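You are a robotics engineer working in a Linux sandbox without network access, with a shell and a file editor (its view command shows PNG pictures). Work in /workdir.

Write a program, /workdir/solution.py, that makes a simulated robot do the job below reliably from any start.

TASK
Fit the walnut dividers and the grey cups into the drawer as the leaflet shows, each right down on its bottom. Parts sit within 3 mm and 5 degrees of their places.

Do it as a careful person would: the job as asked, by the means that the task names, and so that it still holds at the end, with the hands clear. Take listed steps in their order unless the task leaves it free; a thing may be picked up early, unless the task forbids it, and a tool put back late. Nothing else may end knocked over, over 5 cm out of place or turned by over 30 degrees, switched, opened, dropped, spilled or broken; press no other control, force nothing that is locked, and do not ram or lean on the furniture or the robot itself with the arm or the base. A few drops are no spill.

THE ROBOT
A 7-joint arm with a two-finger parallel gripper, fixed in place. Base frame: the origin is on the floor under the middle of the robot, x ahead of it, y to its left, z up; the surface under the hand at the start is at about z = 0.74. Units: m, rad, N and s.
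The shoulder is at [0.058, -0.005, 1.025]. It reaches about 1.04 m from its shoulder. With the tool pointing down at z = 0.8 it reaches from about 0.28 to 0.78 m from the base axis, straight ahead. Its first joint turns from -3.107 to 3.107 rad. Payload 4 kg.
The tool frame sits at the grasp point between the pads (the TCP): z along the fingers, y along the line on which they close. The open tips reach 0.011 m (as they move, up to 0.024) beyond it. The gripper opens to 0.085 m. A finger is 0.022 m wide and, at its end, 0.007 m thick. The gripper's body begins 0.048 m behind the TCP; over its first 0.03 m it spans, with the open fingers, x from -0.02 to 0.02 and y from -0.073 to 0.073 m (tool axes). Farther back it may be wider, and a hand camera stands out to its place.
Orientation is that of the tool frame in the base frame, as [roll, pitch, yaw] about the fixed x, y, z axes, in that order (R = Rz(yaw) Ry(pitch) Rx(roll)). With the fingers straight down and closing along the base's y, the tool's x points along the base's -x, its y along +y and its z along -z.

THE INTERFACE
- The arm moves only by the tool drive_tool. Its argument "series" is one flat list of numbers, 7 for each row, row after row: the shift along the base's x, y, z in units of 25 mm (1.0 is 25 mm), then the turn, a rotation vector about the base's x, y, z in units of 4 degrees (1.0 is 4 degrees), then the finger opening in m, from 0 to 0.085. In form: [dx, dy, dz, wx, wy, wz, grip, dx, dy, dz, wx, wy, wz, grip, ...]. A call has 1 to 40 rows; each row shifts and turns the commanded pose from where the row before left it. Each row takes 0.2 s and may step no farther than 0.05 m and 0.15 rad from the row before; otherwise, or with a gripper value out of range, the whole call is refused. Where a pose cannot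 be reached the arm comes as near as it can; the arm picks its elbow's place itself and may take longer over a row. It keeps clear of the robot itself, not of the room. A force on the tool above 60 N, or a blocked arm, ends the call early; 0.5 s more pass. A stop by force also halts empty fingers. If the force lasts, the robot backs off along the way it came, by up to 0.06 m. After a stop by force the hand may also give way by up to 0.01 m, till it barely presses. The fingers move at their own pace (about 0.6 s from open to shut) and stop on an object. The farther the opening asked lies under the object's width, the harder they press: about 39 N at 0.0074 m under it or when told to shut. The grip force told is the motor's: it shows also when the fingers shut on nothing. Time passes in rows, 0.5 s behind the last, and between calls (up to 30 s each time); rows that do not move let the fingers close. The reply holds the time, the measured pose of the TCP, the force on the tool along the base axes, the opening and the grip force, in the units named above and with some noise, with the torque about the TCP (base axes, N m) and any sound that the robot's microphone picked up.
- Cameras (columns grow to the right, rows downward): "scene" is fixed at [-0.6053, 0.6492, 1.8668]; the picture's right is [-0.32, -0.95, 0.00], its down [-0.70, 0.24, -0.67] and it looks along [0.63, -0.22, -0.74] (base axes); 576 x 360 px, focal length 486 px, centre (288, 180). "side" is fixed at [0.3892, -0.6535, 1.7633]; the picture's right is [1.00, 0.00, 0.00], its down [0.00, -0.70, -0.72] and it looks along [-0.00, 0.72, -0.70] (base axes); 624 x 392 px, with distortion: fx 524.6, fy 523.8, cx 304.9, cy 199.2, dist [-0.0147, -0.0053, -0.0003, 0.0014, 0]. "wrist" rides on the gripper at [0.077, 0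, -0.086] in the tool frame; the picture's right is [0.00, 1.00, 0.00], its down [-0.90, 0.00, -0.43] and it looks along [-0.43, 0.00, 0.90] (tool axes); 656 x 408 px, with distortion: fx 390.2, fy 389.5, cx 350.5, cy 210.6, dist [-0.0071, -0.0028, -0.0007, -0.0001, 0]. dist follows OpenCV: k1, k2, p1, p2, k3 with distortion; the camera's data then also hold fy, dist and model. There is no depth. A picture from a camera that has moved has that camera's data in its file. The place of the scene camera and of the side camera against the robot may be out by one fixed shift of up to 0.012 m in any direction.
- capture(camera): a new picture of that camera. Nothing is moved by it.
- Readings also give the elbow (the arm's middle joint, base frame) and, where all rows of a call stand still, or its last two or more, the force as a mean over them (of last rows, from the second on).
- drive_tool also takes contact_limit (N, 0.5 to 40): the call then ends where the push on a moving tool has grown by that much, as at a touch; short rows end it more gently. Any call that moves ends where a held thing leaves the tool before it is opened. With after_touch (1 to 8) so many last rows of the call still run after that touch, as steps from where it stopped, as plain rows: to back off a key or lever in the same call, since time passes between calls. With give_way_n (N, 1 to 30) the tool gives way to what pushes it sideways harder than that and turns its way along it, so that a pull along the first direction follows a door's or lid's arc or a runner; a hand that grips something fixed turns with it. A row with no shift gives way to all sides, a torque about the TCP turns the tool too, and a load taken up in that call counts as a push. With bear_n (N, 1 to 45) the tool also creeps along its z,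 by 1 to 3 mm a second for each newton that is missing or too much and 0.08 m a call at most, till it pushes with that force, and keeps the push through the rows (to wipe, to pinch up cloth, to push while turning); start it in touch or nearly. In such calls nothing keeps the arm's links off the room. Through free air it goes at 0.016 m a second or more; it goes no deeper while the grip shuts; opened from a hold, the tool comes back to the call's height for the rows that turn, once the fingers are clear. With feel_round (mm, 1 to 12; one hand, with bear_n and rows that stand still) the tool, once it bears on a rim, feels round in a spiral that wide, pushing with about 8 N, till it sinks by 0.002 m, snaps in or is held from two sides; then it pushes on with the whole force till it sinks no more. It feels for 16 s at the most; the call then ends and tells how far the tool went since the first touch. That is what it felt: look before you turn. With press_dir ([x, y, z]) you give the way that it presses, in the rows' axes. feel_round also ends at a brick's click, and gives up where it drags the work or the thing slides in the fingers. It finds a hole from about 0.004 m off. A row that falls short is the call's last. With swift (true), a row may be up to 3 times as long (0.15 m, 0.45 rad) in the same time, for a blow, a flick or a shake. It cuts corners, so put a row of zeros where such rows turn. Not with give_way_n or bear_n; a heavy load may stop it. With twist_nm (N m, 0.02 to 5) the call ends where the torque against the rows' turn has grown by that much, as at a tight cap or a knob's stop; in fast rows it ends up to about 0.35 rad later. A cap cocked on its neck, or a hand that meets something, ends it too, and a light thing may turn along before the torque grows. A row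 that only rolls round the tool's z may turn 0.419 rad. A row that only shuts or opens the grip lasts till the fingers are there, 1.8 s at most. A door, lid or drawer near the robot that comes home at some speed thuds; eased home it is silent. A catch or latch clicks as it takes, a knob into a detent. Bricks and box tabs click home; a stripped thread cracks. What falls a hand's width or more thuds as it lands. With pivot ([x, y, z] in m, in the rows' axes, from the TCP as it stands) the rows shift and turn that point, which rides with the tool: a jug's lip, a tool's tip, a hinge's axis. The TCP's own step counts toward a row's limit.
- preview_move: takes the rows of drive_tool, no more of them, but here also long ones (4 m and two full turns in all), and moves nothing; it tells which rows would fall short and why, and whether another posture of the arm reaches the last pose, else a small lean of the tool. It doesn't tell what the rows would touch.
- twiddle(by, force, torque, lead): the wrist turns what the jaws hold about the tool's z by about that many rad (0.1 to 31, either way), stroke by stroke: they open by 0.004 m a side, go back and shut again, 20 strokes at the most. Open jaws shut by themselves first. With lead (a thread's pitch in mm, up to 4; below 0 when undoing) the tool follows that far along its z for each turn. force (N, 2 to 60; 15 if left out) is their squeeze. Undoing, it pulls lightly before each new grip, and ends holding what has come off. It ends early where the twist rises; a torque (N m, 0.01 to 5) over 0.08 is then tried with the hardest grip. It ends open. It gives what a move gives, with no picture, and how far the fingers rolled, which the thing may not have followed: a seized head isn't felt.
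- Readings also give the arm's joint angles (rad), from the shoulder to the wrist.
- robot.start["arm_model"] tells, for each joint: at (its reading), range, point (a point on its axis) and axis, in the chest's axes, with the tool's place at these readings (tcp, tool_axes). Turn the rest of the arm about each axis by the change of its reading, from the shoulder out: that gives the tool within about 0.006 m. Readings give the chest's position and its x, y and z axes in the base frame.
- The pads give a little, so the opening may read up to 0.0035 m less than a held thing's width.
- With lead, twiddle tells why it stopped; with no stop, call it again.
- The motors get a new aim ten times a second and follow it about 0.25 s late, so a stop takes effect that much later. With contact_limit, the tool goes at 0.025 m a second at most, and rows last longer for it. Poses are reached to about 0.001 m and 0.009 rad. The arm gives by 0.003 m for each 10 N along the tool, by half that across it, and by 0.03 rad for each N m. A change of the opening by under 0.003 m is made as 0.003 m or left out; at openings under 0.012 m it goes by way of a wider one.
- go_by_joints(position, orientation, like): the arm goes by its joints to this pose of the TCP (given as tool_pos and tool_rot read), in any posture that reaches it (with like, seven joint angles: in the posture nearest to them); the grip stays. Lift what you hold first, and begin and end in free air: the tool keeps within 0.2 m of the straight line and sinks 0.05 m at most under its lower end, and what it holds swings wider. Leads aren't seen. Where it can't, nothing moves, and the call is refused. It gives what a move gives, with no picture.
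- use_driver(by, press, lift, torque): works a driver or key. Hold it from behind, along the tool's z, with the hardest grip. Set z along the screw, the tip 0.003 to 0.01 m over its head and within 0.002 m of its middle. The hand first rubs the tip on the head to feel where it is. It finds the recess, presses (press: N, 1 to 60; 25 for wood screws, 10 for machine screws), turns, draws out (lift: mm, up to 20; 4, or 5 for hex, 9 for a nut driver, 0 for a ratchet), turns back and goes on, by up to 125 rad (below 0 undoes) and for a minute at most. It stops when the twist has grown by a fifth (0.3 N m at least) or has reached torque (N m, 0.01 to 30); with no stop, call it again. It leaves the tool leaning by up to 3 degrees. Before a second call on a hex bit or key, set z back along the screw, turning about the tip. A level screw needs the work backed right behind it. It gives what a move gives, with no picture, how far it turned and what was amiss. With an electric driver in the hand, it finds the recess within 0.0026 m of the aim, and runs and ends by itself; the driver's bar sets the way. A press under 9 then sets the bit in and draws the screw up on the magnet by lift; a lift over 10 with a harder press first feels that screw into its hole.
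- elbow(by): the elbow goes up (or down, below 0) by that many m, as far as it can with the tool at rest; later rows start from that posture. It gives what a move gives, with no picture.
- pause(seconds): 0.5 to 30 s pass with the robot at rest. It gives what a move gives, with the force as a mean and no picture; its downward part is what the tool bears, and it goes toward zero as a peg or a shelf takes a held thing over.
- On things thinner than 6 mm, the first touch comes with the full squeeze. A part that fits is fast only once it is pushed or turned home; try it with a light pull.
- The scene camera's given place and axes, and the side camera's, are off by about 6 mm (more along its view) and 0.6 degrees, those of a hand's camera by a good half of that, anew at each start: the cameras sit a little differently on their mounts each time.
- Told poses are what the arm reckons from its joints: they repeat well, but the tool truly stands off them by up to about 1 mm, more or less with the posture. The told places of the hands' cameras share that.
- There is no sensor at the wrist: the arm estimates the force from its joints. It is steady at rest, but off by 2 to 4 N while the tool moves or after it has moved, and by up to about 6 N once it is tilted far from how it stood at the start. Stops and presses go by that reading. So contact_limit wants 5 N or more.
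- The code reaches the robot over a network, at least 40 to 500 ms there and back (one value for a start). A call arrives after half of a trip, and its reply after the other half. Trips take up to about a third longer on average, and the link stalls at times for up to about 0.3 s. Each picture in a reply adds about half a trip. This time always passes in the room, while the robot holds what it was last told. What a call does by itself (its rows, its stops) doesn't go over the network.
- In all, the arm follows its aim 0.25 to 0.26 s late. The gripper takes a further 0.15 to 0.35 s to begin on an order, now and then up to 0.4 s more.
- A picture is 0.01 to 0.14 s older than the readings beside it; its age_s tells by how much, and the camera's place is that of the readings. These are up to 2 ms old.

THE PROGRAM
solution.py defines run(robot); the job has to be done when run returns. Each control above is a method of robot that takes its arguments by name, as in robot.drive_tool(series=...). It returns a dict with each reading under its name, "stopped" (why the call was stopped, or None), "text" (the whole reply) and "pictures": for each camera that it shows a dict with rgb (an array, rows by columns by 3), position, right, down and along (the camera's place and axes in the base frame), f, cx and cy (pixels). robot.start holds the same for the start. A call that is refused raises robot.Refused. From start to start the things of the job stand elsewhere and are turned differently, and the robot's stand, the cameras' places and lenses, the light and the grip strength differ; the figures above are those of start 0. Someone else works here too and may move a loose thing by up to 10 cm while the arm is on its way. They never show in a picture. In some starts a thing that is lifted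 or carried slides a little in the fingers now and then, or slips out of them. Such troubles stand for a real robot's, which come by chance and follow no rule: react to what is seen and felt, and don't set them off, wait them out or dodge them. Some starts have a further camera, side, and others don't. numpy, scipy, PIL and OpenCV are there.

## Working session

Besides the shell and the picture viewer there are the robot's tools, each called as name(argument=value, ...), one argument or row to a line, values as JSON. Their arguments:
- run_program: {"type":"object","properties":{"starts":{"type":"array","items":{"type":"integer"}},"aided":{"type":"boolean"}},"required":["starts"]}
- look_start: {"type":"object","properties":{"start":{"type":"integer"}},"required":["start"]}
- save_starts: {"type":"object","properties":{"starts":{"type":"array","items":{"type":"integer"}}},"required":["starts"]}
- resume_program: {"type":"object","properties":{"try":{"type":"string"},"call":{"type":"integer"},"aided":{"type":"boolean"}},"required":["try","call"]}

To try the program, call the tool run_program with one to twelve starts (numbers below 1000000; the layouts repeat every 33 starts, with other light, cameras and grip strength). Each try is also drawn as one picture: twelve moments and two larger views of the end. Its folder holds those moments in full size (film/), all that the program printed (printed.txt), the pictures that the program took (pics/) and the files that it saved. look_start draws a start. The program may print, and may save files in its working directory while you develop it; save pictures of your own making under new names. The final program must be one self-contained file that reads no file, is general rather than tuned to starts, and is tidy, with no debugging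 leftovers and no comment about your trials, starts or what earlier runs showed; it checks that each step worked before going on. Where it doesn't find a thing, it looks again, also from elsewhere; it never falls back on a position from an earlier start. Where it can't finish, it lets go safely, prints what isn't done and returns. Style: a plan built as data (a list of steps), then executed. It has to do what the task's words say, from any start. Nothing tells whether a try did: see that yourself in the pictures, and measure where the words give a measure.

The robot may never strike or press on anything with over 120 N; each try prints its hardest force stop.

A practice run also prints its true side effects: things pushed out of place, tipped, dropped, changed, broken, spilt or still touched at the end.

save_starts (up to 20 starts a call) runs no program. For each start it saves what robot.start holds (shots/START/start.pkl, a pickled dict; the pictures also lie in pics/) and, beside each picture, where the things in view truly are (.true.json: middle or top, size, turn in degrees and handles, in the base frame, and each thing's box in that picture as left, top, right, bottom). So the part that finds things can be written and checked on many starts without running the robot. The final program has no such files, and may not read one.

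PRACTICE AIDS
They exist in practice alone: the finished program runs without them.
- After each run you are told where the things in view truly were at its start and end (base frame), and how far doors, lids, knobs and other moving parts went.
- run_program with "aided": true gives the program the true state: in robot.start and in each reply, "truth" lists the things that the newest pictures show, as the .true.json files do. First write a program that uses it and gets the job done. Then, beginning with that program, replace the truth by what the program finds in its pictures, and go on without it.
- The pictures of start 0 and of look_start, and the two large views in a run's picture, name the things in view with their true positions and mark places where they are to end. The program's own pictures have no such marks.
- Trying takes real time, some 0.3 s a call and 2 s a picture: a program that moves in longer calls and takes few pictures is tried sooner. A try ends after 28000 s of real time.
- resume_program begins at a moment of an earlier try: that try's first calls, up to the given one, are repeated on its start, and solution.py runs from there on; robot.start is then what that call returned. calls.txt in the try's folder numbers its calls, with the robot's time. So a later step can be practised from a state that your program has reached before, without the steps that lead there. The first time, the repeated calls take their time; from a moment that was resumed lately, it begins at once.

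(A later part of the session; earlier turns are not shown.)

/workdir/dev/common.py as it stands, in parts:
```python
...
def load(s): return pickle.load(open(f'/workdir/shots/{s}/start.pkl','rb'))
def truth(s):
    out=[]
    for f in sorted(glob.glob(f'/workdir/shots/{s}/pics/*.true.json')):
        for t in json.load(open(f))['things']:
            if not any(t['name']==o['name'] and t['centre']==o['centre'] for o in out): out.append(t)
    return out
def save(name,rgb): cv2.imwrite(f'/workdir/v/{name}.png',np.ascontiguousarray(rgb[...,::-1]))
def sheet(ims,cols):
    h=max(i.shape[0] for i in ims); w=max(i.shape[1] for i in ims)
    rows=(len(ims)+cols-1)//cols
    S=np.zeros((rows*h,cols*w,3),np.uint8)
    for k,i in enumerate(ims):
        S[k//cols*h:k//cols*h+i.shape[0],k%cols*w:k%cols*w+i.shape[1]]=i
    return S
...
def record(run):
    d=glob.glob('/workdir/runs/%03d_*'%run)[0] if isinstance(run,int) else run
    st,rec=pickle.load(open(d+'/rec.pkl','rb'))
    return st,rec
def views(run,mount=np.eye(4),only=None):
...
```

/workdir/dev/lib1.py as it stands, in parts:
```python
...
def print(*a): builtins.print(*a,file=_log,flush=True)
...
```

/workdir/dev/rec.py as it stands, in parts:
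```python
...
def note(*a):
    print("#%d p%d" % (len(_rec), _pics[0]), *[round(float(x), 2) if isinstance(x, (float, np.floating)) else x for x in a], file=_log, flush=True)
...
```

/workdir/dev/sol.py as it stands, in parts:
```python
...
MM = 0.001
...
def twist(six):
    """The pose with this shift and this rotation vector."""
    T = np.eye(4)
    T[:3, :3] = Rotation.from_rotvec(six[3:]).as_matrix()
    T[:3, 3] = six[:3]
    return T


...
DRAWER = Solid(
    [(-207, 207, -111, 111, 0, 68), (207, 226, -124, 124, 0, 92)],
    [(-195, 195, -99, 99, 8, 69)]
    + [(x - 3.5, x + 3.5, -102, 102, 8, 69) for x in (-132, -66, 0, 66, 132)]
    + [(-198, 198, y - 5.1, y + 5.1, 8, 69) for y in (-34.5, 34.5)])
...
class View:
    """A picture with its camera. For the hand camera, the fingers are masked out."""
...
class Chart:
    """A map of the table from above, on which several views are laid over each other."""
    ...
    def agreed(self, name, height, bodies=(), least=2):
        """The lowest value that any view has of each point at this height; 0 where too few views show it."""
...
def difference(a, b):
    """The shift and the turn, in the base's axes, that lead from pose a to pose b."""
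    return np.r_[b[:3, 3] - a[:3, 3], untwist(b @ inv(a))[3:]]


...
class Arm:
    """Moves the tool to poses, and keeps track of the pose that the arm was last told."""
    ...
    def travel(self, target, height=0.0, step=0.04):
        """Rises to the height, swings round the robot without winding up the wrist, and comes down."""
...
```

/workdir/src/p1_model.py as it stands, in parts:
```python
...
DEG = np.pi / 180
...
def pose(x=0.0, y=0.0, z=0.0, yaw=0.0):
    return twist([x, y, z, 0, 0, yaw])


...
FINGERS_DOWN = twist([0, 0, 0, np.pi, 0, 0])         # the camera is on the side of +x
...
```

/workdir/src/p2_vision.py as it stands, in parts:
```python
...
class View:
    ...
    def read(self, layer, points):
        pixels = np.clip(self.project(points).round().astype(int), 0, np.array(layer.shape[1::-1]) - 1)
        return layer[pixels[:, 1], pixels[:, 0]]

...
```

```bash
cd /workdir; cat src/p2_vision.py; cat src/p4_job.py; cat dev/build.py dev/rec.py dev/common.py
```

```text
# ---------------------------------------------------------------------------------- pictures

def ramp(values, low, high):
    return np.clip((values - low) / (high - low), 0, 1).astype(np.float32)


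class View:
    """A picture with its camera. For the hand camera, the fingers are masked out."""

    def __init__(self, picture, mount=np.eye(4), tool=None, opening=None):
        self.image = cv2.GaussianBlur(np.asarray(picture["rgb"], np.float32), (0, 0), 0.7)
        self.told = np.eye(4)
        self.told[:3, :3] = Rotation.from_matrix(np.c_[picture["right"], picture["down"], picture["along"]]).as_matrix()
        self.told[:3, 3] = picture["position"]
        self.camera = self.told @ mount
        self.focal = np.array([picture["f"], picture.get("fy", picture["f"])])
        self.centre = np.array([picture["cx"], picture["cy"]]) - 0.5
        self.lens = np.asarray(picture.get("dist", np.zeros(5)), float)
        self.tool, self.opening = tool, opening
        self.free = np.ones(self.image.shape[:2], np.uint8)
        if tool is not None:
            for box in finger_boxes(opening):
                outline = cv2.convexHull(self.project(carry(tool, lattice(*box))).round().astype(np.int32))
                cv2.fillConvexPoly(self.free, outline, 0)
        self.free = cv2.erode(self.free, np.ones((9, 9), np.uint8), borderValue=0)

    def project(self, points):
        seen = carry(inv(self.camera), points)
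        x, y = np.clip(seen[:, :2] / np.maximum(seen[:, 2:], MM), -2, 2).T
        k1, k2, p1, p2, k3 = self.lens
        r = np.minimum(x * x + y * y, 2)
        bend = 1 + r * (k1 + r * (k2 + r * k3))
        return self.centre + self.focal * np.c_[x * bend + 2 * p1 * x * y + p2 * (r + 2 * x * x),
                                                y * bend + 2 * p2 * x * y + p1 * (r + 2 * y * y)]

    def shows(self, points, bodies=()):
        """Which of the points are in the picture, behind neither a finger nor one of the bodies."""
        shown = self.read(self.free, points) > 0
        for solid, T in bodies:
            shown[shown] = ~solid.hides(carry(inv(T), self.camera[:3, 3]), carry(inv(T), points[shown]))
        return shown

    def read(self, layer, points):
        pixels = np.clip(self.project(points).round().astype(int), 0, np.array(layer.shape[1::-1]) - 1)
        return layer[pixels[:, 1], pixels[:, 0]]

    def layer(self, name):
        """How much each pixel looks like walnut, pale wood or the dark inside of a cup: 0 to 1."""
        logs = np.log(self.image + 6)
        red, yellow, light = logs[..., 0] - logs[..., 1], logs[..., 1] - logs[..., 2], self.image[..., 1]
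        grey = (abs(red) < 0.12) & (abs(yellow) < 0.1) & (light > 90)
        if grey.mean() > 0.05:
            red, yellow = red - np.median(red[grey]), yellow - np.median(yellow[grey])
            light = light / np.percentile(light[grey], 30)
        else:
            light = light / 160
        walnut = ramp(red - 0.45 * yellow, 0.05, 0.13) * ramp(yellow, 0.0, 0.08)
        if name == "walnut":
            return walnut
        if name == "walnut top":
            return walnut * ramp(light, -0.6, 0.8)
        if name == "pale":
            return ramp(yellow, 0.04, 0.12) * ramp(red, -0.04, 0.0) * (1 - walnut)
        return ramp(light, 0.75, 0.3) * ramp(red, 0.16, 0.08) * ramp(yellow, 0.2, 0.1)

    def edge_offsets(self, pixels, normals, reach):
        """How far along its normal the nearest clear edge is from each pixel, and its contrast."""
        steps = np.arange(-reach - 1, reach + 1.25, 0.5)
        profile = 0
        for aside in (-1.5, 0, 1.5):
            at = (pixels + aside * normals[:, ::-1] * (1, -1))[:, None] + steps[:, None] * normals[:, None]
            profile = profile + cv2.remap(self.image, at.astype(np.float32), None, cv2.INTER_CUBIC,
                                          borderMode=cv2.BORDER_REPLICATE) / 3
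        slope = norm(profile[:, 2:] - profile[:, :-2], axis=2)
        before, here, after, steps = slope[:, :-2], slope[:, 1:-1], slope[:, 2:], steps[2:-2]
        peaks = here * ((here >= before) & (here > after))
        best = np.arange(len(pixels)), (np.sqrt(peaks) * np.exp(-(steps / reach) ** 2)).argmax(1)
        fine = 0.25 * (before - after)[best] / np.minimum((before - 2 * here + after)[best], -1e-6)
        return steps[best[1]] + np.clip(fine, -0.5, 0.5), peaks[best]


# ---------------------------------------------------------------- fitting shapes to pictures

Fit = namedtuple("Fit", "pose match count information")


def outline(view, solid, T, others=()):
    """The visible edge points of a body, with their pixels, normals and edge numbers."""
    nearest = norm(carry(T, solid.edges.reshape(-1, 3)) - view.camera[:3, 3], axis=1).min()
    points, along, edge = solid.edge_points(max(nearest * 4 / view.focal[0], 1.5 * MM))
    shown = view.shows(carry(T, points), [(solid, T), *others])
    points, along, edge = points[shown], along[shown], edge[shown]
    pixels = view.project(carry(T, points))
    ahead = view.project(carry(T, points + along * MM)) - pixels
    normals = ahead[:, ::-1] * (-1, 1) / np.maximum(norm(ahead, axis=1), 1e-9)[:, None]
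    alone = norm(ahead, axis=1) > 0.15
    a, b = cKDTree(pixels).query_pairs(3.5, output_type="ndarray").T
    crowded = (edge[a] != edge[b]) & (abs(((pixels[a] - pixels[b]) * normals[a]).sum(1)) > 0.7)
    alone[a[crowded]] = alone[b[crowded]] = False
    return points[alone], pixels[alone], normals[alone], edge[alone]


def fit(views, solid, guess, doubt, others=(), reaches=(6, 4, 3, 2, 2), start=None, pivot=np.eye(4)):
    """Moves a body till its edges lie on the pictures' edges.

    doubt: how far the guess may be off along and about the axes of the body's pivot, in mm and degrees.
    The match is the share of the visible edge points that have an edge of the picture on them.
    """
    prior = np.diag((np.array(doubt) * np.repeat([MM, DEG], 3)) ** -2.0)
    placed = lambda six: guess @ pivot @ twist(six) @ inv(pivot)
    six = np.zeros(6) if start is None else untwist(inv(guess @ pivot) @ start @ pivot)
    match, count, information = 0.0, 0, np.zeros((6, 6))
    for reach in reaches:
        slopes, gaps, weights, edges = [], [], [], []
        for number, view in enumerate(views):
            points, pixels, normals, edge = outline(view, solid, placed(six), others)
            if len(points):
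                gap, contrast = view.edge_offsets(pixels, normals, reach)
                moved = [view.project(carry(placed(six + d), points)) for d in 1e-5 * np.eye(6)]
                slopes.append(np.stack([((m - pixels) * normals).sum(1) / 1e-5 for m in moved], 1))
                gaps.append(gap)
                weights.append(ramp(contrast, 2.5, 9))
                edges.append(edge + number * len(solid.edges))
        if not slopes:
            return Fit(guess, 0.0, 0, information)
        slopes, gaps, weights, edges = map(np.concatenate, (slopes, gaps, weights, edges))
        weights_px = weights / (0.3 ** 2 + 0.08 ** 2 * np.bincount(edges)[edges])
        step = np.zeros(6)
        for width in np.array([1.5, 1, 0.7, 0.5, 0.5, 0.5]) * reach / 1.5:
            trust = weights_px / (1 + ((gaps - slopes @ step) / width) ** 2) ** 2
            information = (slopes.T * trust) @ slopes
            step = np.linalg.solve(information + prior, (slopes.T * trust) @ gaps - prior @ six)
        six = six + step
        match, count = np.mean((abs(gaps - slopes @ step) < 1) & (weights > 0.15)), len(gaps)
    return Fit(placed(six), match, count, information)


def calibrate(views, fits):
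    """The camera's true seat on the hand and the drawer's pose, from the drawer seen from several sides."""
    def misfit(x):
        drawer = fits[0].pose @ twist(x[6:])
        terms = [x[:6] / np.repeat([5 * MM, 0.5 * DEG], 3), drawer[2, :2] / (0.05 * DEG),
                 [(drawer[2, 3] - TABLE_Z) / (2 * MM)]]
        for view, found in zip(views, fits):
            in_camera = inv(view.camera) @ found.pose
            own = inv(found.information + np.eye(6))
            move = np.stack([untwist(in_camera @ twist(d) @ inv(in_camera)) / 1e-6 for d in 1e-6 * np.eye(6)], 1)
            spread = move @ own @ move.T + np.diag(np.repeat([0.3 * MM, 0.03 * DEG], 3) ** 2)
            error = untwist(inv(view.told @ twist(x[:6])) @ drawer @ inv(in_camera))
            terms.append(np.linalg.solve(np.linalg.cholesky(spread), error))
        return np.concatenate(terms)

    x = least_squares(misfit, np.zeros(12), x_scale=MM, loss="soft_l1", f_scale=2).x
    return twist(x[:6]), fits[0].pose @ twist(x[6:])


# ----------------------------------------------------------------------- searching the table

class Chart:
    """A map of the table from above, on which several views are laid over each other."""

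    def __init__(self, views, frame, xs, ys, cell):
        self.views, self.frame, self.cell = views, frame, cell
        self.xs, self.ys = np.arange(*xs, cell), np.arange(*ys, cell)

    def agreed(self, name, height, bodies=(), least=2):
        """The lowest value that any view has of each point at this height; 0 where too few views show it."""
        points = carry(self.frame, lattice(self.xs, self.ys, [height]))
        lowest, counts = np.ones(len(points), np.float32), np.zeros(len(points), int)
        for view in self.views:
            shown = view.shows(points, bodies)
            lowest[shown] = np.minimum(lowest[shown], view.read(view.layer(name), points[shown]))
            counts += shown
        return (lowest * (counts >= least)).reshape(len(self.xs), len(self.ys))

    def score(self, layer, patches, yaw):
        """At each cell, the weighted sum of the layer's means over patches (weight, boxes in mm)."""
        half = int(max(np.hypot(*np.abs(np.reshape(b, (2, 2))).max(1)) for _, boxes in patches for b in boxes)
                   * MM / self.cell) + 1
        offsets = np.arange(-half, half + 1) * self.cell / MM
        x, y = carry(pose(yaw=-yaw), lattice(offsets, offsets, [0])).T[:2]
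        soft = self.cell / MM
        kernel = 0
        for weight, boxes in patches:
            cover = sum(ramp(np.minimum.reduce([x - x0, x1 - x, y - y0, y1 - y]), -soft / 2, soft / 2)
                        for x0, x1, y0, y1 in boxes)
            kernel = kernel + weight * cover / cover.sum()
        return cv2.filter2D(layer, -1, kernel.reshape(len(offsets), -1), borderType=cv2.BORDER_CONSTANT)

    def peaks(self, terms, yaws, least, apart):
        """Score and pose of the places where the (layer, patches) terms add up best."""
        best, turn = np.full((len(self.xs), len(self.ys)), -9, np.float32), 0
        for yaw in yaws:
            total = sum(self.score(layer, patches, yaw) for layer, patches in terms)
            best, turn = np.maximum(best, total), np.where(total > best, yaw, turn)
        found = []
        while best.max() > least and len(found) < 16:
            i, j = np.unravel_index(best.argmax(), best.shape)
            found.append((best[i, j], self.frame @ pose(self.xs[i], self.ys[j], 0, turn[i, j])))
            best[np.hypot(self.xs[:, None] - self.xs[i], self.ys - self.ys[j]) < apart] = -9
        return found


def frame_boxes(x, y, width):
    """The four sides of a rectangle's border, from its inner half-sizes."""
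    return [(-x, x, y, y + width), (-x, x, -y - width, -y), (x, x + width, -y, y), (-x - width, -x, -y, y)]


def spot_drawer(views):
    """Score and rough pose of the best match for a pale rim with a walnut front, or None."""
    chart = Chart(views, pose(z=TABLE_Z), (-0.3, 1.0), (-0.9, 0.9), 5 * MM)
    rim = [(1, frame_boxes(195, 99, 12)), (-1, [(-140, 140, -45, 45)]), (-0.5, frame_boxes(213, 117, 10))]
    front = [(0.7, [(207, 226, -120, 120)]), (-0.3, [(232, 245, -120, 120)])]
    terms = [(chart.agreed("pale", WALL, least=1), rim), (chart.agreed("walnut", FRONT - 5 * MM, least=1), front)]
    found = chart.peaks(terms, np.arange(0, 360, 3) * DEG, 0.5, 2.0)
    return found[0] if found else None


# ----------------------------------------------------------------------------------- the job

HIGH = 1.05             # a height of the TCP that clears everything on the table
STRAIGHT_DOWN = 17 * DEG    # the tool's tilt at which the camera looks straight down


class Job:
    def __init__(self, robot):
        self.robot, self.arm = robot, Arm(robot)
        self.drawer = None

    def look_at(self, frame, x, y, distance, facing=90, tilt=STRAIGHT_DOWN):
        """A picture of the point x, y of a frame on the table."""
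        point = carry(frame, [x, y, 0.05])
        self.arm.travel(self.arm.viewpoint(point, distance, yaw_of(frame) + facing * DEG, tilt))
        return self.arm.look()

    def find_drawer(self):
        rough = spot_drawer([View(self.robot.start["pictures"]["scene"])])[1]
        view = self.look_at(rough, 0, 0, 0.42)
        self.arm.read(self.robot.elbow(by=0.3))
        rough = spot_drawer([view])[1]
        first = fit([view], DRAWER, rough, (10, 10, 5, 0.5, 0.5, 3), reaches=(10, 8, 6, 4, 3, 2))
        views, fits = [view], [first]
        for x, y, facing in [(0.1, 0, 180), (0.1, 0, 90), (-0.1, 0, 90), (-0.1, 0, 0)]:
            views.append(self.look_at(first.pose, x, y, 0.24, facing, 0))
            fits.append(fit(views[-1:], DRAWER, first.pose, (8, 8, 5, 0.5, 0.5, 1), reaches=(16, 12, 8, 6, 4, 3, 2, 2)))
        self.arm.mount, self.drawer = calibrate(views, fits)
        note("calib", [(round(f.match, 2), f.count) for f in fits], untwist(self.arm.mount) / MM, untwist(self.drawer) / MM)
        return self.look_at(self.drawer, -0.1, 0, 0.40)

    def sweep(self):
        spots = [(-0.32, -0.06), (-0.52, -0.06), (-0.52, 0.18), (-0.36, 0.18), (-0.2, 0.18), (0, 0.18), (0.2, 0.18),
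                 (0.38, 0.18), (0.42, -0.06), (0.26, -0.06)]
        return [self.look_at(self.drawer, x, y, 0.40) for x, y in spots]


def run(robot):
    job = Job(robot)
    job.find_drawer()
    job.sweep()
import sys,glob
src=''.join(open(f).read() for f in sorted(glob.glob('/workdir/src/p[0-9]_*.py')))
open('/workdir/dev/sol.py','w').write(src)
if len(sys.argv)>1:
    extra=''.join(open('/workdir/dev/'+f).read() for f in sys.argv[1:] if f!='final')
    open('/workdir/solution.py','w').write(src+extra)


# ---- development only
import pickle as _pk, os as _os, time as _time, traceback as _tb
np.set_printoptions(precision=2, suppress=True, linewidth=220)
_log = open("log.txt", "w"); _rec = []; _pics = [0]
def note(*a):
    print("#%d p%d" % (len(_rec), _pics[0]), *[round(float(x), 2) if isinstance(x, (float, np.floating)) else x for x in a], file=_log, flush=True)
class _Recorder:
    def __init__(s, r): s.r = r; s.start = r.start; s.Refused = r.Refused
    def __getattr__(s, n):
        def call(**k):
            rep = getattr(s.r, n)(**k); keep = dict(rep)
            if rep.get("pictures"):
                _pics[0] += 1
                keep["pictures"] = {c: {**p, "rgb": cv2.imencode(".png", np.asarray(p["rgb"], np.uint8))[1]} for c, p in rep["pictures"].items()}
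            _rec.append((n, k, keep))
            if rep.get("stopped") or "sound" in rep["text"] or "hear" in rep["text"]: note("  !!", n, rep["stopped"], [l for l in rep["text"].split("\n") if "sound" in l or "hear" in l])
            return rep
        return call
_run = run
def run(robot):
    t = _time.time()
    try: _run(_Recorder(robot))
    except BaseException: note(_tb.format_exc()); raise
    finally:
        note("real", _time.time() - t, "cpu", _time.process_time())
        _pk.dump((robot.start, _rec), open("rec.pkl", "wb"))
import pickle, json, glob, numpy as np, cv2
def load(s): return pickle.load(open(f'/workdir/shots/{s}/start.pkl','rb'))
def truth(s):
    out=[]
    for f in sorted(glob.glob(f'/workdir/shots/{s}/pics/*.true.json')):
        for t in json.load(open(f))['things']:
            if not any(t['name']==o['name'] and t['centre']==o['centre'] for o in out): out.append(t)
    return out
def save(name,rgb): cv2.imwrite(f'/workdir/v/{name}.png',np.ascontiguousarray(rgb[...,::-1]))
def sheet(ims,cols):
    h=max(i.shape[0] for i in ims); w=max(i.shape[1] for i in ims)
    rows=(len(ims)+cols-1)//cols
    S=np.zeros((rows*h,cols*w,3),np.uint8)
    for k,i in enumerate(ims):
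        S[k//cols*h:k//cols*h+i.shape[0],k%cols*w:k%cols*w+i.shape[1]]=i
    return S
np.set_printoptions(precision=2,suppress=True,linewidth=200)
def draw(view,items,k=1.5,mask=False):
    import sol
    im=np.clip(view.image,0,255).astype(np.uint8)
    if mask: im[view.free==0,1]=im[view.free==0,1]//2+100
    im=cv2.resize(im,None,fx=k,fy=k,interpolation=cv2.INTER_CUBIC)
    for i,(so,T) in enumerate(items):
        for u in sol.outline(view,so,T,items[:i]+items[i+1:])[1]: cv2.circle(im,tuple(np.round(((u+.5)*k-.5)*16).astype(int)),10,(0,0,255),-1,cv2.LINE_AA,4)
    return im
def record(run):
    d=glob.glob('/workdir/runs/%03d_*'%run)[0] if isinstance(run,int) else run
    st,rec=pickle.load(open(d+'/rec.pkl','rb'))
    return st,rec
def views(run,mount=np.eye(4),only=None):
    import sol
    from scipy.spatial.transform import Rotation
    st,rec=record(run); last=st; out=[]
    for i,(n,k,rep) in enumerate(rec):
        if 'tool_pos' in rep: last=rep
        if rep.get('pictures'):
            if only is not None and len(out)+1 not in only: out.append(None); continue
            c,p=list(rep['pictures'].items())[0]; p={**p,'rgb':cv2.imdecode(p['rgb'],1)}
            T=sol.pose(*last['tool_pos']); T[:3,:3]=Rotation.from_euler('xyz',last['tool_rot']).as_matrix()
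            v=sol.View(p,mount,T,last['opening']) if c=='wrist' else sol.View(p); v.rgb=p['rgb']; v.call=i+1; v.truth=rep.get('truth'); out.append(v)
    return out
```

View /workdir/start0/pics/000_scene.png

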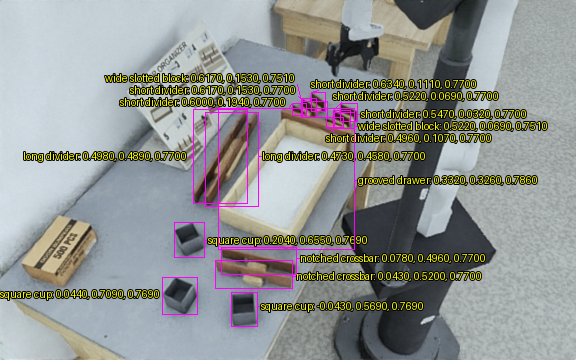

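```bash
cd /workdir; ls; ls runs; ls runs/008_start2 runs/008_start2/pics | head -60; cat shots/0/pics/000_scene.true.json | python3 -c "
import json,sys
d=json.load(sys.stdin)
print(d.keys())
for t in d['things']: print(t)
" | cut -c1-330; nproc; free -g
```

```text
dev
pics
runs
shots
solution.py
src
start0
v
002_start1
004_start4
005_start4
006_start4
007_start4
008_start15
008_start16
008_start19
008_start2
008_start20
008_start7
runs/008_start2:
calls.txt
film
film.png
log.txt
pics
printed.txt
rec.pkl
solution.py

runs/008_start2/pics:
000_scene.json
000_scene.png
000_side.json
000_side.png
000_wrist.json
000_wrist.png
003_wrist.json
003_wrist.png
007_wrist.json
007_wrist.png
009_wrist.json
009_wrist.png
012_wrist.json
012_wrist.png
014_wrist.json
014_wrist.png
017_wrist.json
017_wrist.png
019_wrist.json
019_wrist.png
022_wrist.json
022_wrist.png
024_wrist.json
024_wrist.png
027_wrist.json
027_wrist.png
029_wrist.json
029_wrist.png
032_wrist.json
032_wrist.png
034_wrist.json
034_wrist.png
037_wrist.json
037_wrist.png
039_wrist.json
039_wrist.png
042_wrist.json
042_wrist.png
dict_keys(['time_s', 'things'])
{'name': 'long divider', 'centre': [0.473, 0.458, 0.77], 'size': [0.395, 0.009, 0.044], 'yaw': -38.0, 'tilt': 0, 'foot_top_z': [0.748, 0.792], 'box': [205, 112, 258, 206]}
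{'name': 'long divider', 'centre': [0.498, 0.489, 0.77], 'size': [0.395, 0.009, 0.044], 'yaw': -38.0, 'tilt': 0, 'foot_top_z': [0.748, 0.792], 'box': [193, 109, 247, 203]}
{'name': 'notched crossbar', 'centre': [0.043, 0.52, 0.77], 'size': [0.006, 0.202, 0.044], 'yaw': -34.0, 'tilt': 0, 'foot_top_z': [0.748, 0.792], 'box': [215, 260, 292, 288]}
{'name': 'notched crossbar', 'centre': [0.078, 0.496, 0.77], 'size': [0.006, 0.202, 0.044], 'yaw': -34.0, 'tilt': 0, 'foot_top_z': [0.748, 0.792], 'box': [221, 247, 296, 274]}
{'name': 'short divider', 'centre': [0.496, 0.107, 0.77], 'size': [0.006, 0.065, 0.044], 'yaw': -56.0, 'tilt': 0, 'foot_top_z': [0.748, 0.792], 'box': [326, 117, 343, 127]}
{'name': 'short divider', 'centre': [0.522, 0.069, 0.77], 'size': [0.006, 0.065, 0.044], 'yaw': -56.0, 'tilt': 0, 'foot_top_z': [0.748, 0.792], 'box': [333, 110, 350, 128]}
{'name': 'short divider', 'centre': [0.547, 0.032, 0.77], 'size': [0.006, 0.065, 0.044], 'yaw': -56.0, 'tilt': 0, 'foot_top_z': [0.748, 0.792], 'box': [340, 103, 357, 121]}
{'name': 'short divider', 'centre': [0.6, 0.194, 0.77], 'size': [0.006, 0.065, 0.044], 'yaw': -68.0, 'tilt': 0, 'foot_top_z': [0.748, 0.792], 'box': [292, 103, 306, 115]}
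{'name': 'short divider', 'centre': [0.617, 0.153, 0.77], 'size': [0.006, 0.065, 0.044], 'yaw': -68.0, 'tilt': 0, 'foot_top_z': [0.748, 0.792], 'box': [302, 98, 316, 117]}
{'name': 'short divider', 'centre': [0.634, 0.111, 0.77], 'size': [0.006, 0.065, 0.044], 'yaw': -68.0, 'tilt': 0, 'foot_top_z': [0.748, 0.792], 'box': [311, 92, 325, 111]}
{'name': 'square cup', 'centre': [-0.043, 0.569, 0.769], 'size': [0.057, 0.057, 0.058], 'yaw': -103.0, 'tilt': 0, 'foot_top_z': [0.74, 0.798], 'box': [231, 292, 257, 326]}
{'name': 'square cup', 'centre': [0.044, 0.709, 0.769], 'size': [0.057, 0.057, 0.058], 'yaw': -135.0, 'tilt': 0, 'foot_top_z': [0.74, 0.798], 'box': [162, 277, 197, 314]}
{'name': 'square cup', 'centre': [0.204, 0.655, 0.769], 'size': [0.057, 0.057, 0.058], 'yaw': -78.0, 'tilt': 0, 'foot_top_z': [0.74, 0.798], 'box': [174, 222, 204, 257]}
{'name': 'wide slotted block', 'centre': [0.522, 0.069, 0.751], 'size': [0.13, 0.05, 0.022], 'yaw': -56.0, 'tilt': 0, 'foot_top_z': [0.74, 0.762], 'box': [334, 112, 354, 128]}
{'name': 'grooved drawer', 'centre': [0.332, 0.326, 0.786], 'size': [0.433, 0.248, 0.092], 'yaw': -45.0, 'tilt': 0, 'foot_top_z': [0.74, 0.832], 'box': [218, 108, 354, 249]}
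{'name': 'wide slotted block', 'centre': [0.617, 0.153, 0.751], 'size': [0.13, 0.05, 0.022], 'yaw': -68.0, 'tilt': 0, 'foot_top_z': [0.74, 0.762], 'box': [301, 101, 327, 117]}
2
               total        used        free      shared  buff/cache   available
Mem:               3           0           3           0           0           3
Swap:              0           0           0
```

```bash
cd /workdir/dev; python3 build.py; cat > t1.py <<'E'
from common import *
import sol
vs=views('/workdir/runs/008_start2')
ims=[cv2.resize(v.rgb,None,fx=.5,fy=.5,interpolation=cv2.INTER_AREA) for v in vs]
save('a',sheet(ims,4))
E
python3 t1.py; cat ../runs/008_start*/log.txt | cut -c1-250 | grep -v '^ '
```

```text
#11 p5 calib [(np.float64(0.95), 973), (np.float64(0.49), 960), (np.float64(0.84), 889), (np.float64(0.93), 703), (np.float64(0.91), 763)] [-0.56  5.47 -6.12 -4.93  4.49  6.92] [  403.88  -254.53   737.07    -0.52     1.99 -2356.55]
#33 p16 real 63.28 cpu 4.78
#11 p5 calib [(np.float64(0.91), 1025), (np.float64(0.75), 904), (np.float64(0.84), 874), (np.float64(0.95), 677), (np.float64(0.93), 753)] [ 0.21 -0.88  2.85  2.82 -1.4   1.08] [ 324.54  402.78  738.48   -1.15    0.01 -780.95]
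#16 p7   !! drive_tool stopped in row 2: the arm was blocked (arm near the robot's body); the commanded pose is now the measured one []
#16 p7 Traceback (most recent call last):
<run_path>.Trouble: the arm was stopped on its way: stopped in row 2: the arm was blocked (arm near the robot's body); the commanded pose is now the measured one

#16 p7 real 38.1 cpu 4.05
#11 p5 calib [(np.float64(0.92), 1019), (np.float64(0.88), 920), (np.float64(0.84), 874), (np.float64(0.95), 677), (np.float64(0.91), 786)] [ 2.   -2.75 -0.26  2.28 -5.19 -1.3 ] [  564.62   104.91   738.68    -0.72     0.01 -1569.78]
#33 p16 real 69.3 cpu 4.63
#11 p5 calib [(np.float64(0.93), 1031), (np.float64(0.86), 932), (np.float64(0.9), 876), (np.float64(0.96), 676), (np.float64(0.95), 760)] [-1.06  0.26  1.56  6.39  5.4  -8.19] [  465.51  -144.43   739.15     2.05     1.17 -1566.35]
#33 p16 real 63.74 cpu 4.65
#11 p5 calib [(np.float64(0.91), 1058), (np.float64(0.85), 905), (np.float64(0.85), 878), (np.float64(0.94), 693), (np.float64(0.92), 778)] [-4.15 -1.01  0.8   0.11  3.48  1.08] [  416.15   103.84   738.99     0.99    -0.55 -1569.61]
#33 p16 real 60.33 cpu 4.36
#11 p5 calib [(np.float64(0.94), 1030), (np.float64(0.69), 913), (np.float64(0.86), 872), (np.float64(0.97), 674), (np.float64(0.95), 738)] [ 3.91  1.47  8.27  2.66  0.14 -4.78] [  465.63  -144.73   739.29    -0.78    -1.17 -1570.72]
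#33 p16 real 59.66 cpu 4.39
```

View /workdir/v/a.png

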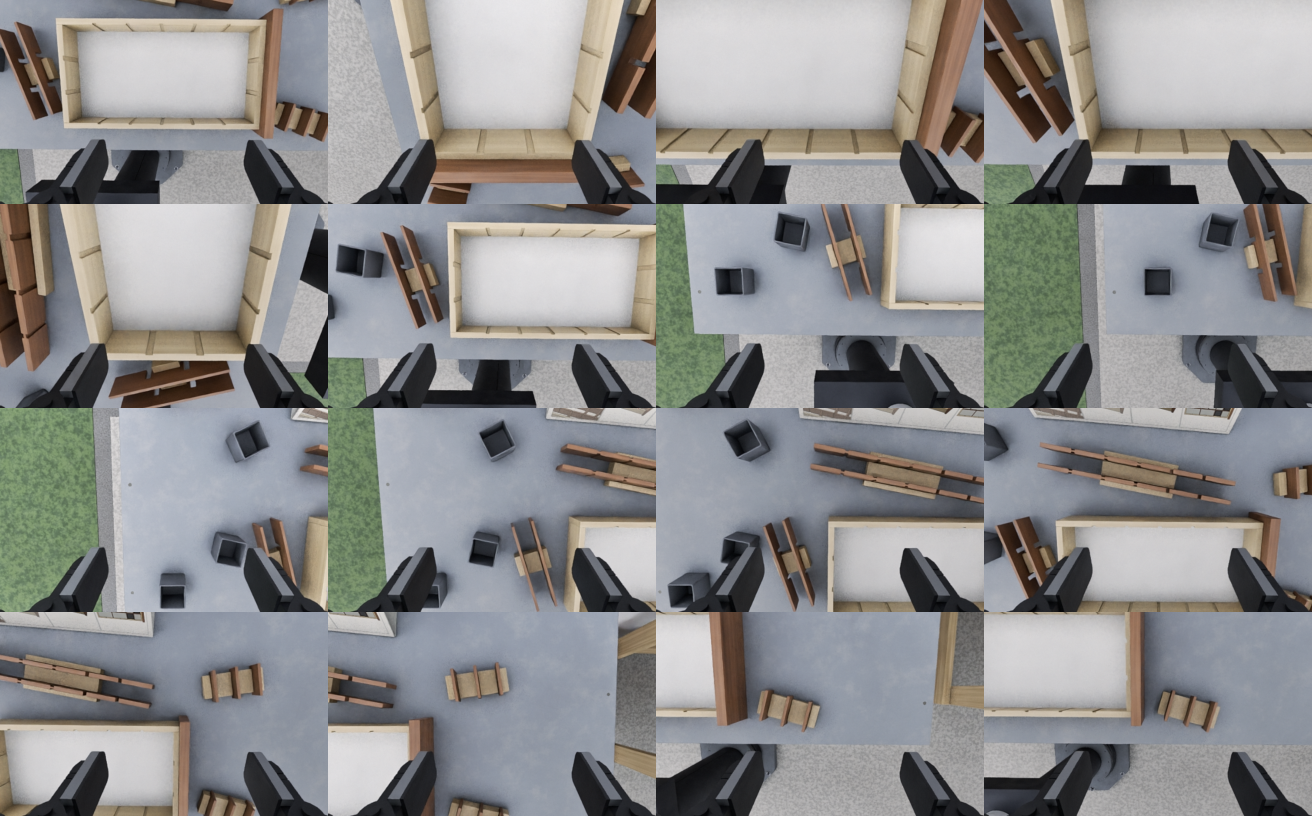

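```bash
cd /workdir/dev; cat > t2.py <<'E'
from common import *
from sol import *
import time,sys
CAL={15:([-0.56,5.47,-6.12,-4.93,4.49,6.92],[403.88,-254.53,737.07,-0.52,1.99,-2356.55]),
19:([2,-2.75,-0.26,2.28,-5.19,-1.3],[564.62,104.91,738.68,-0.72,0.01,-1569.78]),
2:([-1.06,0.26,1.56,6.39,5.4,-8.19],[465.51,-144.43,739.15,2.05,1.17,-1566.35]),
20:([-4.15,-1.01,0.8,0.11,3.48,1.08],[416.15,103.84,738.99,0.99,-0.55,-1569.61]),
7:([3.91,1.47,8.27,2.66,0.14,-4.78],[465.63,-144.73,739.29,-0.78,-1.17,-1570.72])}
def get(s):
    m,d=[twist(np.array(x)*MM) for x in CAL[s]]
    return views('/workdir/runs/008_start%d'%s,m),d
if __name__=='__main__':
    ims=[]
    for s in (2,19,7):
        vs,d=get(s); t=time.time()
        ch=Chart(vs[5:],d,(-.66,.56),(-.2,.36),2*MM)
        a=ch.agreed('walnut top',0.052,[(DRAWER,d)][:0]); b=ch.agreed('dark',0.056)
        print(time.time()-t)
        ims.append((np.dstack([a,a*.6+b*.0,b]).transpose(1,0,2)[::-1]*255).astype(np.uint8))
    save('a',sheet(ims,2))
E
python3 t2.py
```

```text
0.7242348194122314
0.4623103141784668
0.533210277557373
```

View /workdir/v/a.png

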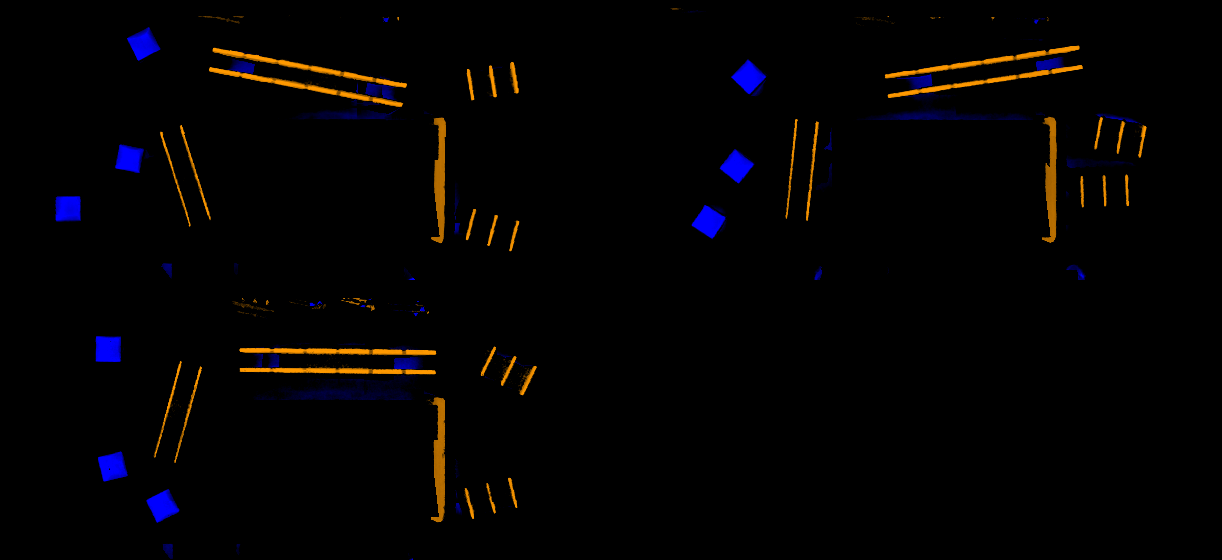

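```bash
cd /workdir/dev; cat > t3.py <<'E'
from common import *
for s in (16,15):
    st,rec=record('/workdir/runs/008_start%d'%s)
    print(s,np.array(st['joint angles']),np.array(st['tool_pos']))
    for n,k,r in rec:
        if 'tool_pos' in r: print(n[:5],np.array(r['tool_pos']),np.array(r['joint angles']),np.array(r['elbow']))
print(st['arm_model'])
E
python3 t3.py; ls /workdir/runs/008_start16/film
```

```text
16 [ 1.72  0.17 -0.03  1.5   0.01  1.47  1.39] [-0.01  0.38  1.1 ]
drive [0.31 0.36 1.11] [ 1.95  0.14  1.11  1.63 -0.12  1.16 -0.05] [0.04 0.06 1.44]
elbow [0.31 0.36 1.11] [ 1.95  0.14  1.11  1.63 -0.12  1.16 -0.05] [0.04 0.06 1.44]
drive [0.4  0.33 0.94] [ 1.12  0.52  0.56  1.6  -0.3   1.11  1.87] [0.16 0.19 1.39]
drive [0.39 0.33 0.94] [ 1.38  0.61  0.97  1.63 -0.54  1.19  0.51] [0.12 0.24 1.36]
drive [0.25 0.47 0.94] [ 1.73  0.7   0.96  1.49 -0.59  1.26  0.1 ] [0.03 0.27 1.34]
drive [0.25 0.48 0.94] [ 1.84  0.88  1.31  1.46 -0.84  1.44 -1.3 ] [-0.02  0.32  1.29]
drive [0.22 0.44 1.09] [ 1.65  0.19  0.41  1.57  0.07  1.12 -0.49] [0.06 0.08 1.44]
drive [0.02 0.55 1.08] [ 1.68  0.46 -0.15  1.19  0.33  1.35 -1.07] [0.04 0.19 1.4 ]
drive [0.02 0.56 1.08] [ 1.69  0.48 -0.16  1.16  0.33  1.36 -1.07] [0.04 0.19 1.4 ]
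15 [-1.04  0.39 -0.    1.43  0.    1.32 -2.1 ] [ 0.3  -0.4   1.03]
drive [ 0.34 -0.21  1.11] [-0.89 -0.11 -0.25  1.81  0.02  1.14 -0.15] [0.02 0.03 1.44]
elbow [ 0.34 -0.21  1.11] [-0.89 -0.11 -0.25  1.81  0.02  1.14 -0.15] [0.02 0.03 1.44]
drive [ 0.34 -0.33  0.92] [-1.09  0.45 -0.29  1.73  0.15  0.99  1.53] [ 0.14 -0.16  1.41]
drive [ 0.34 -0.33  0.92] [-0.8   0.41  0.1   1.77 -0.05  0.97  0.14] [ 0.17 -0.12  1.41]
drive [ 0.48 -0.18  0.92] [-0.4   0.46  0.03  1.67 -0.01  1.01 -0.35] [ 0.23 -0.08  1.4 ]
drive [ 0.48 -0.18  0.92] [-0.12  0.5   0.43  1.65 -0.23  1.04 -1.73] [ 0.26 -0.03  1.39]
drive [ 0.44 -0.15  1.08] [-0.08  0.05  0.21  1.73  0.14  1.1  -0.55] [ 0.08 -0.01  1.45]
drive [0.56 0.05 1.08] [ 0.28  0.32  0.06  1.39  0.24  1.28 -1.07] [0.19 0.03 1.42]
drive [0.69 0.18 1.08] [ 0.44  0.77  0.07  0.64  0.23  1.58 -1.17] [0.33 0.12 1.33]
drive [0.8  0.02 1.07] [ 0.15  0.83  0.07  0.64  0.21  1.28 -0.94] [0.37 0.04 1.31]
drive [ 0.74 -0.09  1.08] [-0.05  0.77  0.    0.65  0.2   1.46 -0.73] [ 0.35 -0.02  1.33]
drive [ 0.64 -0.21  1.08] [-0.28  0.56 -0.01  1.03  0.15  1.3  -0.53] [ 0.27 -0.07  1.38]
drive [ 0.5  -0.35  1.08] [-0.66  0.39 -0.    1.3   0.04  1.16 -0.14] [ 0.18 -0.1   1.42]
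drive [ 0.36 -0.49  1.08] [-1.08  0.43 -0.01  1.24 -0.09  1.19  0.31] [ 0.14 -0.16  1.41]
drive [ 0.23 -0.62  1.08] [-1.38  0.64  0.01  0.88 -0.18  1.38  0.62] [ 0.1  -0.25  1.36]
drive [ 0.03 -0.48  1.08] [-1.76  0.27  0.04  1.46 -0.28  1.26  1.08] [ 0.03 -0.11  1.43]
drive [ 0.15 -0.36  1.08] [-1.56 -0.01 -0.05  1.8  -0.21  1.14  0.79] [0.06 0.01 1.45]
{'at': [-1.03917, 0.39113, -0.00314, 1.43379, 0.00122, 1.31703, -2.10522], 'range': [[-3.05433, 3.05433], [-2.19911, 2.19911], [-3.05433, 3.05433], [0.03491, 2.53073], [-3.05433, 3.05433], [-2.04204, 2.04204], [-3.05433, 3.05433]], 'point': [[0.06, 0.0, -0.1284], [0.0554, -0.0027, 0.0], [0.0905, -0.0751, 0.1945], [0.1367, -0.141, 0.389], [0.245, -0.3113, 0.3366], [0.2974, -0.3994, 0.31], [0.2975, -0.3993, 0.1425]], 'axis': [[0.0, 0.0, 1.0], [0.862, 0.5069, 0.0], [-0.1933, 0.3287, -0.9245], [0.8605, 0.5094, 0.0012], [-0.4933, 0.8328, 0.2514], [0.8604, 0.5096, 0.0001], [0.0001, -0.0003, 1.0]], 'slides': [False, False, False, False, False, False, False], 'tcp': [0.2975, -0.3993, 0.0005], 'tool_axes': [[-1.0, -0.0004, 0.0001], [-0.0004, 1.0, 0.0003], [-0.0001, 0.0003, -1.0]]}
00_0s.png
01_6s.png
02_6s.png
03_13s.png
04_21s.png
05_21s.png
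06_26s.png
07_26s.png
08_32s.png
09_37s.png
10_37s.png
11_37s.png
```

```bash
cd /workdir/dev; python3 -c "
from common import *
a=cv2.imread('/workdir/runs/008_start16/film/11_37s.png')[...,::-1]
b=cv2.imread('/workdir/runs/008_start16/pics/000_scene.png')[...,::-1]
print(a.shape,b.shape)
save('a',sheet([a,b],2))
st,rec=record('/workdir/runs/008_start16')
print(rec[-1][2]['text']); print(np.array(rec[-1][1]['series']).reshape(-1,7))
"
```

```text
(400, 640, 3) (360, 576, 3)
t: 36.7
tool_pos: [0.0176, 0.5574, 1.0837]
tool_rot: [-3.138, -0.293, 0.794]
wrist_force: [0.3, -0.7, 0.5]
torque: [0.11, 0.05, 0.08]
opening: 0.0852
grasp_force: 0.0
joint angles: [1.688, 0.476, -0.157, 1.161, 0.326, 1.361, -1.072]
elbow: [0.0431, 0.191, 1.399]
joints allow a turn about the tool's z of: [0.0, -4.538]
chest position: [0.0, 0.0, 1.0248]
chest axes: [[1.0, 0.0, 0.0], [0.0, 1.0, 0.0], [0.0, 0.0, 1.0]]
stops so far: 1
stopped in row 2: the arm was blocked (arm near the robot's body); the commanded pose is now the measured one
[[-0.32  0.34 -0.01  0.11  0.02 -0.    0.09]
 [-0.66  0.65 -0.03  0.22  0.05 -0.    0.09]
 [-1.04  0.93 -0.04  0.32  0.07 -0.    0.09]
 [-1.09  0.87 -0.04  0.32  0.06 -0.    0.09]
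 [-1.14  0.8  -0.04  0.31  0.06 -0.    0.09]
 [-0.78  0.5  -0.03  0.21  0.04 -0.    0.09]
 [-0.4   0.24 -0.01  0.1   0.02 -0.    0.09]
 [ 0.    0.    0.   -0.   -0.    0.    0.09]]
```

View /workdir/v/a.png

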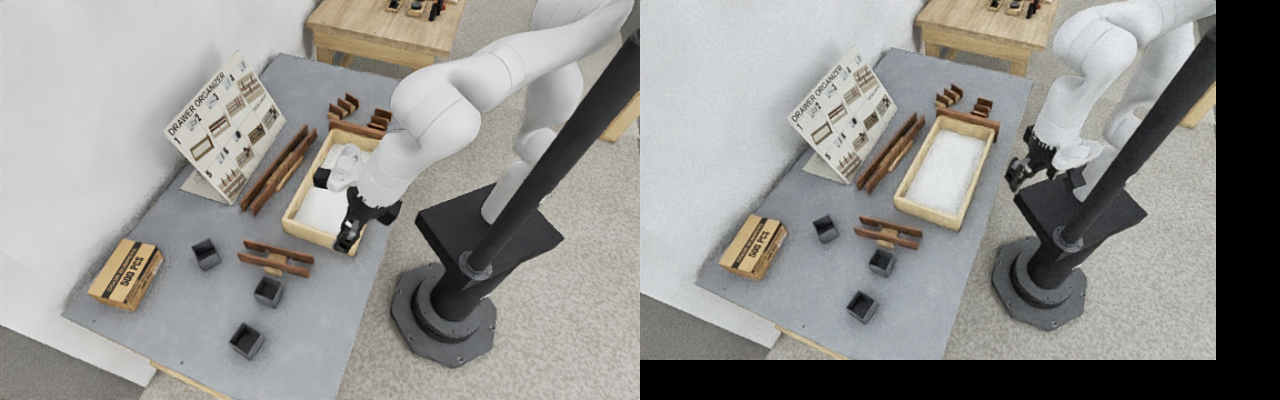

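```bash
cd /workdir/dev; cat > t4.py <<'E'
from common import *
from sol import *
st=load(16); v=View(st['pictures']['scene'])
def ray(u,w): return v.camera[:3,:3]@np.r_[(np.array([u,w])-v.centre)/v.focal,1]
c=v.camera[:3,3]
r=ray(452,243); r2=ray(570,40)
for z in (0.70,0.74,0.78):
    p=c+r*(z-c[2])/r[2]; t=(p[:2]-c[:2])@r2[:2]/(r2[:2]@r2[:2]); print(z,p,c+r2*t)
for s in range(33):
    T=truth(s); out=[]
    for t in T:
        if 'block' in t['name'] or 'drawer' in t['name']: continue
        x,y,_=t['centre']; out.append((round(np.degrees(np.arctan2(y,x-.06))),round(np.hypot(x-.06,y),2),t['name'][:6]))
    out.sort(); print(s,out[0],out[-1],'side' in load(s)['pictures'],np.round(load(s)['pictures']['scene']['position'],2))
E
python3 t4.py
```

```text
0.7 [-0.07  0.07  0.7 ] [-0.    0.1   1.37]
0.74 [-0.08  0.1   0.74] [-0.01  0.13  1.38]
0.78 [-0.09  0.13  0.78] [-0.03  0.16  1.4 ]
0 (4, np.float64(0.49), 'short ') (100, np.float64(0.58), 'square') True [-0.61  0.65  1.87]
1 (-2, np.float64(0.59), 'short ') (82, np.float64(0.65), 'square') True [ 0.69 -0.22  1.67]
2 (-60, np.float64(0.59), 'short ') (48, np.float64(0.51), 'square') True [ 0.17 -0.65  1.69]
3 (20, np.float64(0.47), 'short ') (96, np.float64(0.67), 'square') True [ 0.63 -0.28  1.37]
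4 (-48, np.float64(0.46), 'short ') (56, np.float64(0.41), 'square') True [0.07 0.82 1.89]
5 (-90, np.float64(0.49), 'short ') (3, np.float64(0.56), 'square') True [0.35 0.41 1.56]
6 (8, np.float64(0.54), 'short ') (101, np.float64(0.53), 'square') True [ 0.51 -0.13  1.69]
7 (-56, np.float64(0.61), 'short ') (37, np.float64(0.49), 'square') True [ 0.03 -0.71  1.54]
8 (-52, np.float64(0.65), 'short ') (38, np.float64(0.43), 'square') True [-0.09  0.69  1.86]
9 (-58, np.float64(0.59), 'short ') (51, np.float64(0.42), 'square') True [ 0.33 -0.91  1.42]
10 (-39, np.float64(0.53), 'short ') (52, np.float64(0.75), 'square') True [0.11 0.55 1.74]
11 (-38, np.float64(0.36), 'short ') (62, np.float64(0.64), 'square') True [0.16 0.78 1.74]
12 (-41, np.float64(0.48), 'short ') (55, np.float64(0.48), 'square') True [-0.02 -0.58  1.4 ]
13 (12, np.float64(0.5), 'short ') (105, np.float64(0.69), 'square') True [-0.29  0.61  1.69]
14 (6, np.float64(0.46), 'short ') (105, np.float64(0.65), 'square') True [ 0.59 -0.13  1.7 ]
15 (-83, np.float64(0.55), 'short ') (7, np.float64(0.55), 'square') True [0.58 0.57 1.99]
16 (13, np.float64(0.53), 'short ') (95, np.float64(0.82), 'square') True [-0.29  0.75  1.67]
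17 (12, np.float64(0.52), 'short ') (94, np.float64(0.59), 'square') True [-0.48  0.58  1.46]
18 (-36, np.float64(0.4), 'short ') (70, np.float64(0.67), 'square') True [0.59 0.76 1.7 ]
19 (-29, np.float64(0.55), 'short ') (54, np.float64(0.71), 'square') True [0.21 0.77 1.54]
20 (-51, np.float64(0.35), 'short ') (63, np.float64(0.58), 'square') True [-0.02  0.62  1.67]
21 (-27, np.float64(0.48), 'short ') (68, np.float64(0.71), 'square') True [ 0.21 -0.5   1.49]
22 (9, np.float64(0.46), 'short ') (102, np.float64(0.66), 'square') True [ 0.51 -0.29  1.56]
23 (14, np.float64(0.52), 'short ') (103, np.float64(0.73), 'square') True [ 0.33 -0.35  1.96]
24 (7, np.float64(0.47), 'short ') (101, np.float64(0.62), 'square') True [-0.52  0.49  1.53]
25 (-32, np.float64(0.32), 'short ') (63, np.float64(0.68), 'square') True [0.3  0.75 1.67]
26 (-53, np.float64(0.45), 'short ') (48, np.float64(0.77), 'square') True [-0.01  1.2   1.61]
27 (6, np.float64(0.41), 'short ') (102, np.float64(0.7), 'square') True [ 0.8  -0.96  1.82]
28 (5, np.float64(0.59), 'short ') (95, np.float64(0.56), 'square') True [ 0.37 -0.42  1.46]
29 (-26, np.float64(0.42), 'short ') (59, np.float64(0.73), 'square') True [-0.12 -0.28  1.96]
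30 (7, np.float64(0.45), 'short ') (97, np.float64(0.71), 'square') True [ 0.69 -0.58  1.68]
31 (-53, np.float64(0.57), 'short ') (48, np.float64(0.47), 'square') True [ 0.09 -0.71  1.52]
32 (8, np.float64(0.6), 'short ') (93, np.float64(0.66), 'square') True [-0.63  0.96  1.68]
```

```bash
cd /workdir/dev; cat > probe1.py <<'E'


def run(robot):
    arm = Arm(robot)
    def at(az, r, z):
        return pose(0.06 + r * np.cos(az * DEG), r * np.sin(az * DEG), z, az * DEG - 45 * DEG) @ FINGERS_DOWN
    def preview(poses):
        a = arm.aim; series = []
        for T in poses:
            series += [*(difference(a, T) / np.repeat([25 * MM, 4 * DEG], 3)), 0.085]; a = T
        return robot.preview_move(series=[float(v) for v in series])
    T = at(60, 0.5, 1.0)
    arm.travel(T, 1.05)
    note("joints", np.array(arm.joints))
    for j3 in (0, -0.5):
        rep = robot.go_by_joints(position=list(T[:3, 3]), orientation=list(Rotation.from_matrix(T[:3, :3]).as_euler("xyz")), like=[60 * DEG + j3, 0.45, j3, 1.5, 0, 1.2, -45 * DEG])
        arm.read(rep); arm.aim = T
        note("like", j3, np.array(arm.joints), rep["elbow"], difference(T, arm.tool) / MM)
        for r, z in [(0.45, 1.05), (0.55, 1.05), (0.65, 1.05), (0.45, 0.82), (0.55, 0.82), (0.65, 0.82), (0.55, 0.92)]:
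            rep = preview([at(60, r, z)] + [at(a, r, z) for a in range(62, 138, 2)])
            note(r, z, rep["text"][:330].replace("\n", " | "))
    note(rep.keys())
E
python3 build.py probe1.py rec.py
```

```text
(no output)
```

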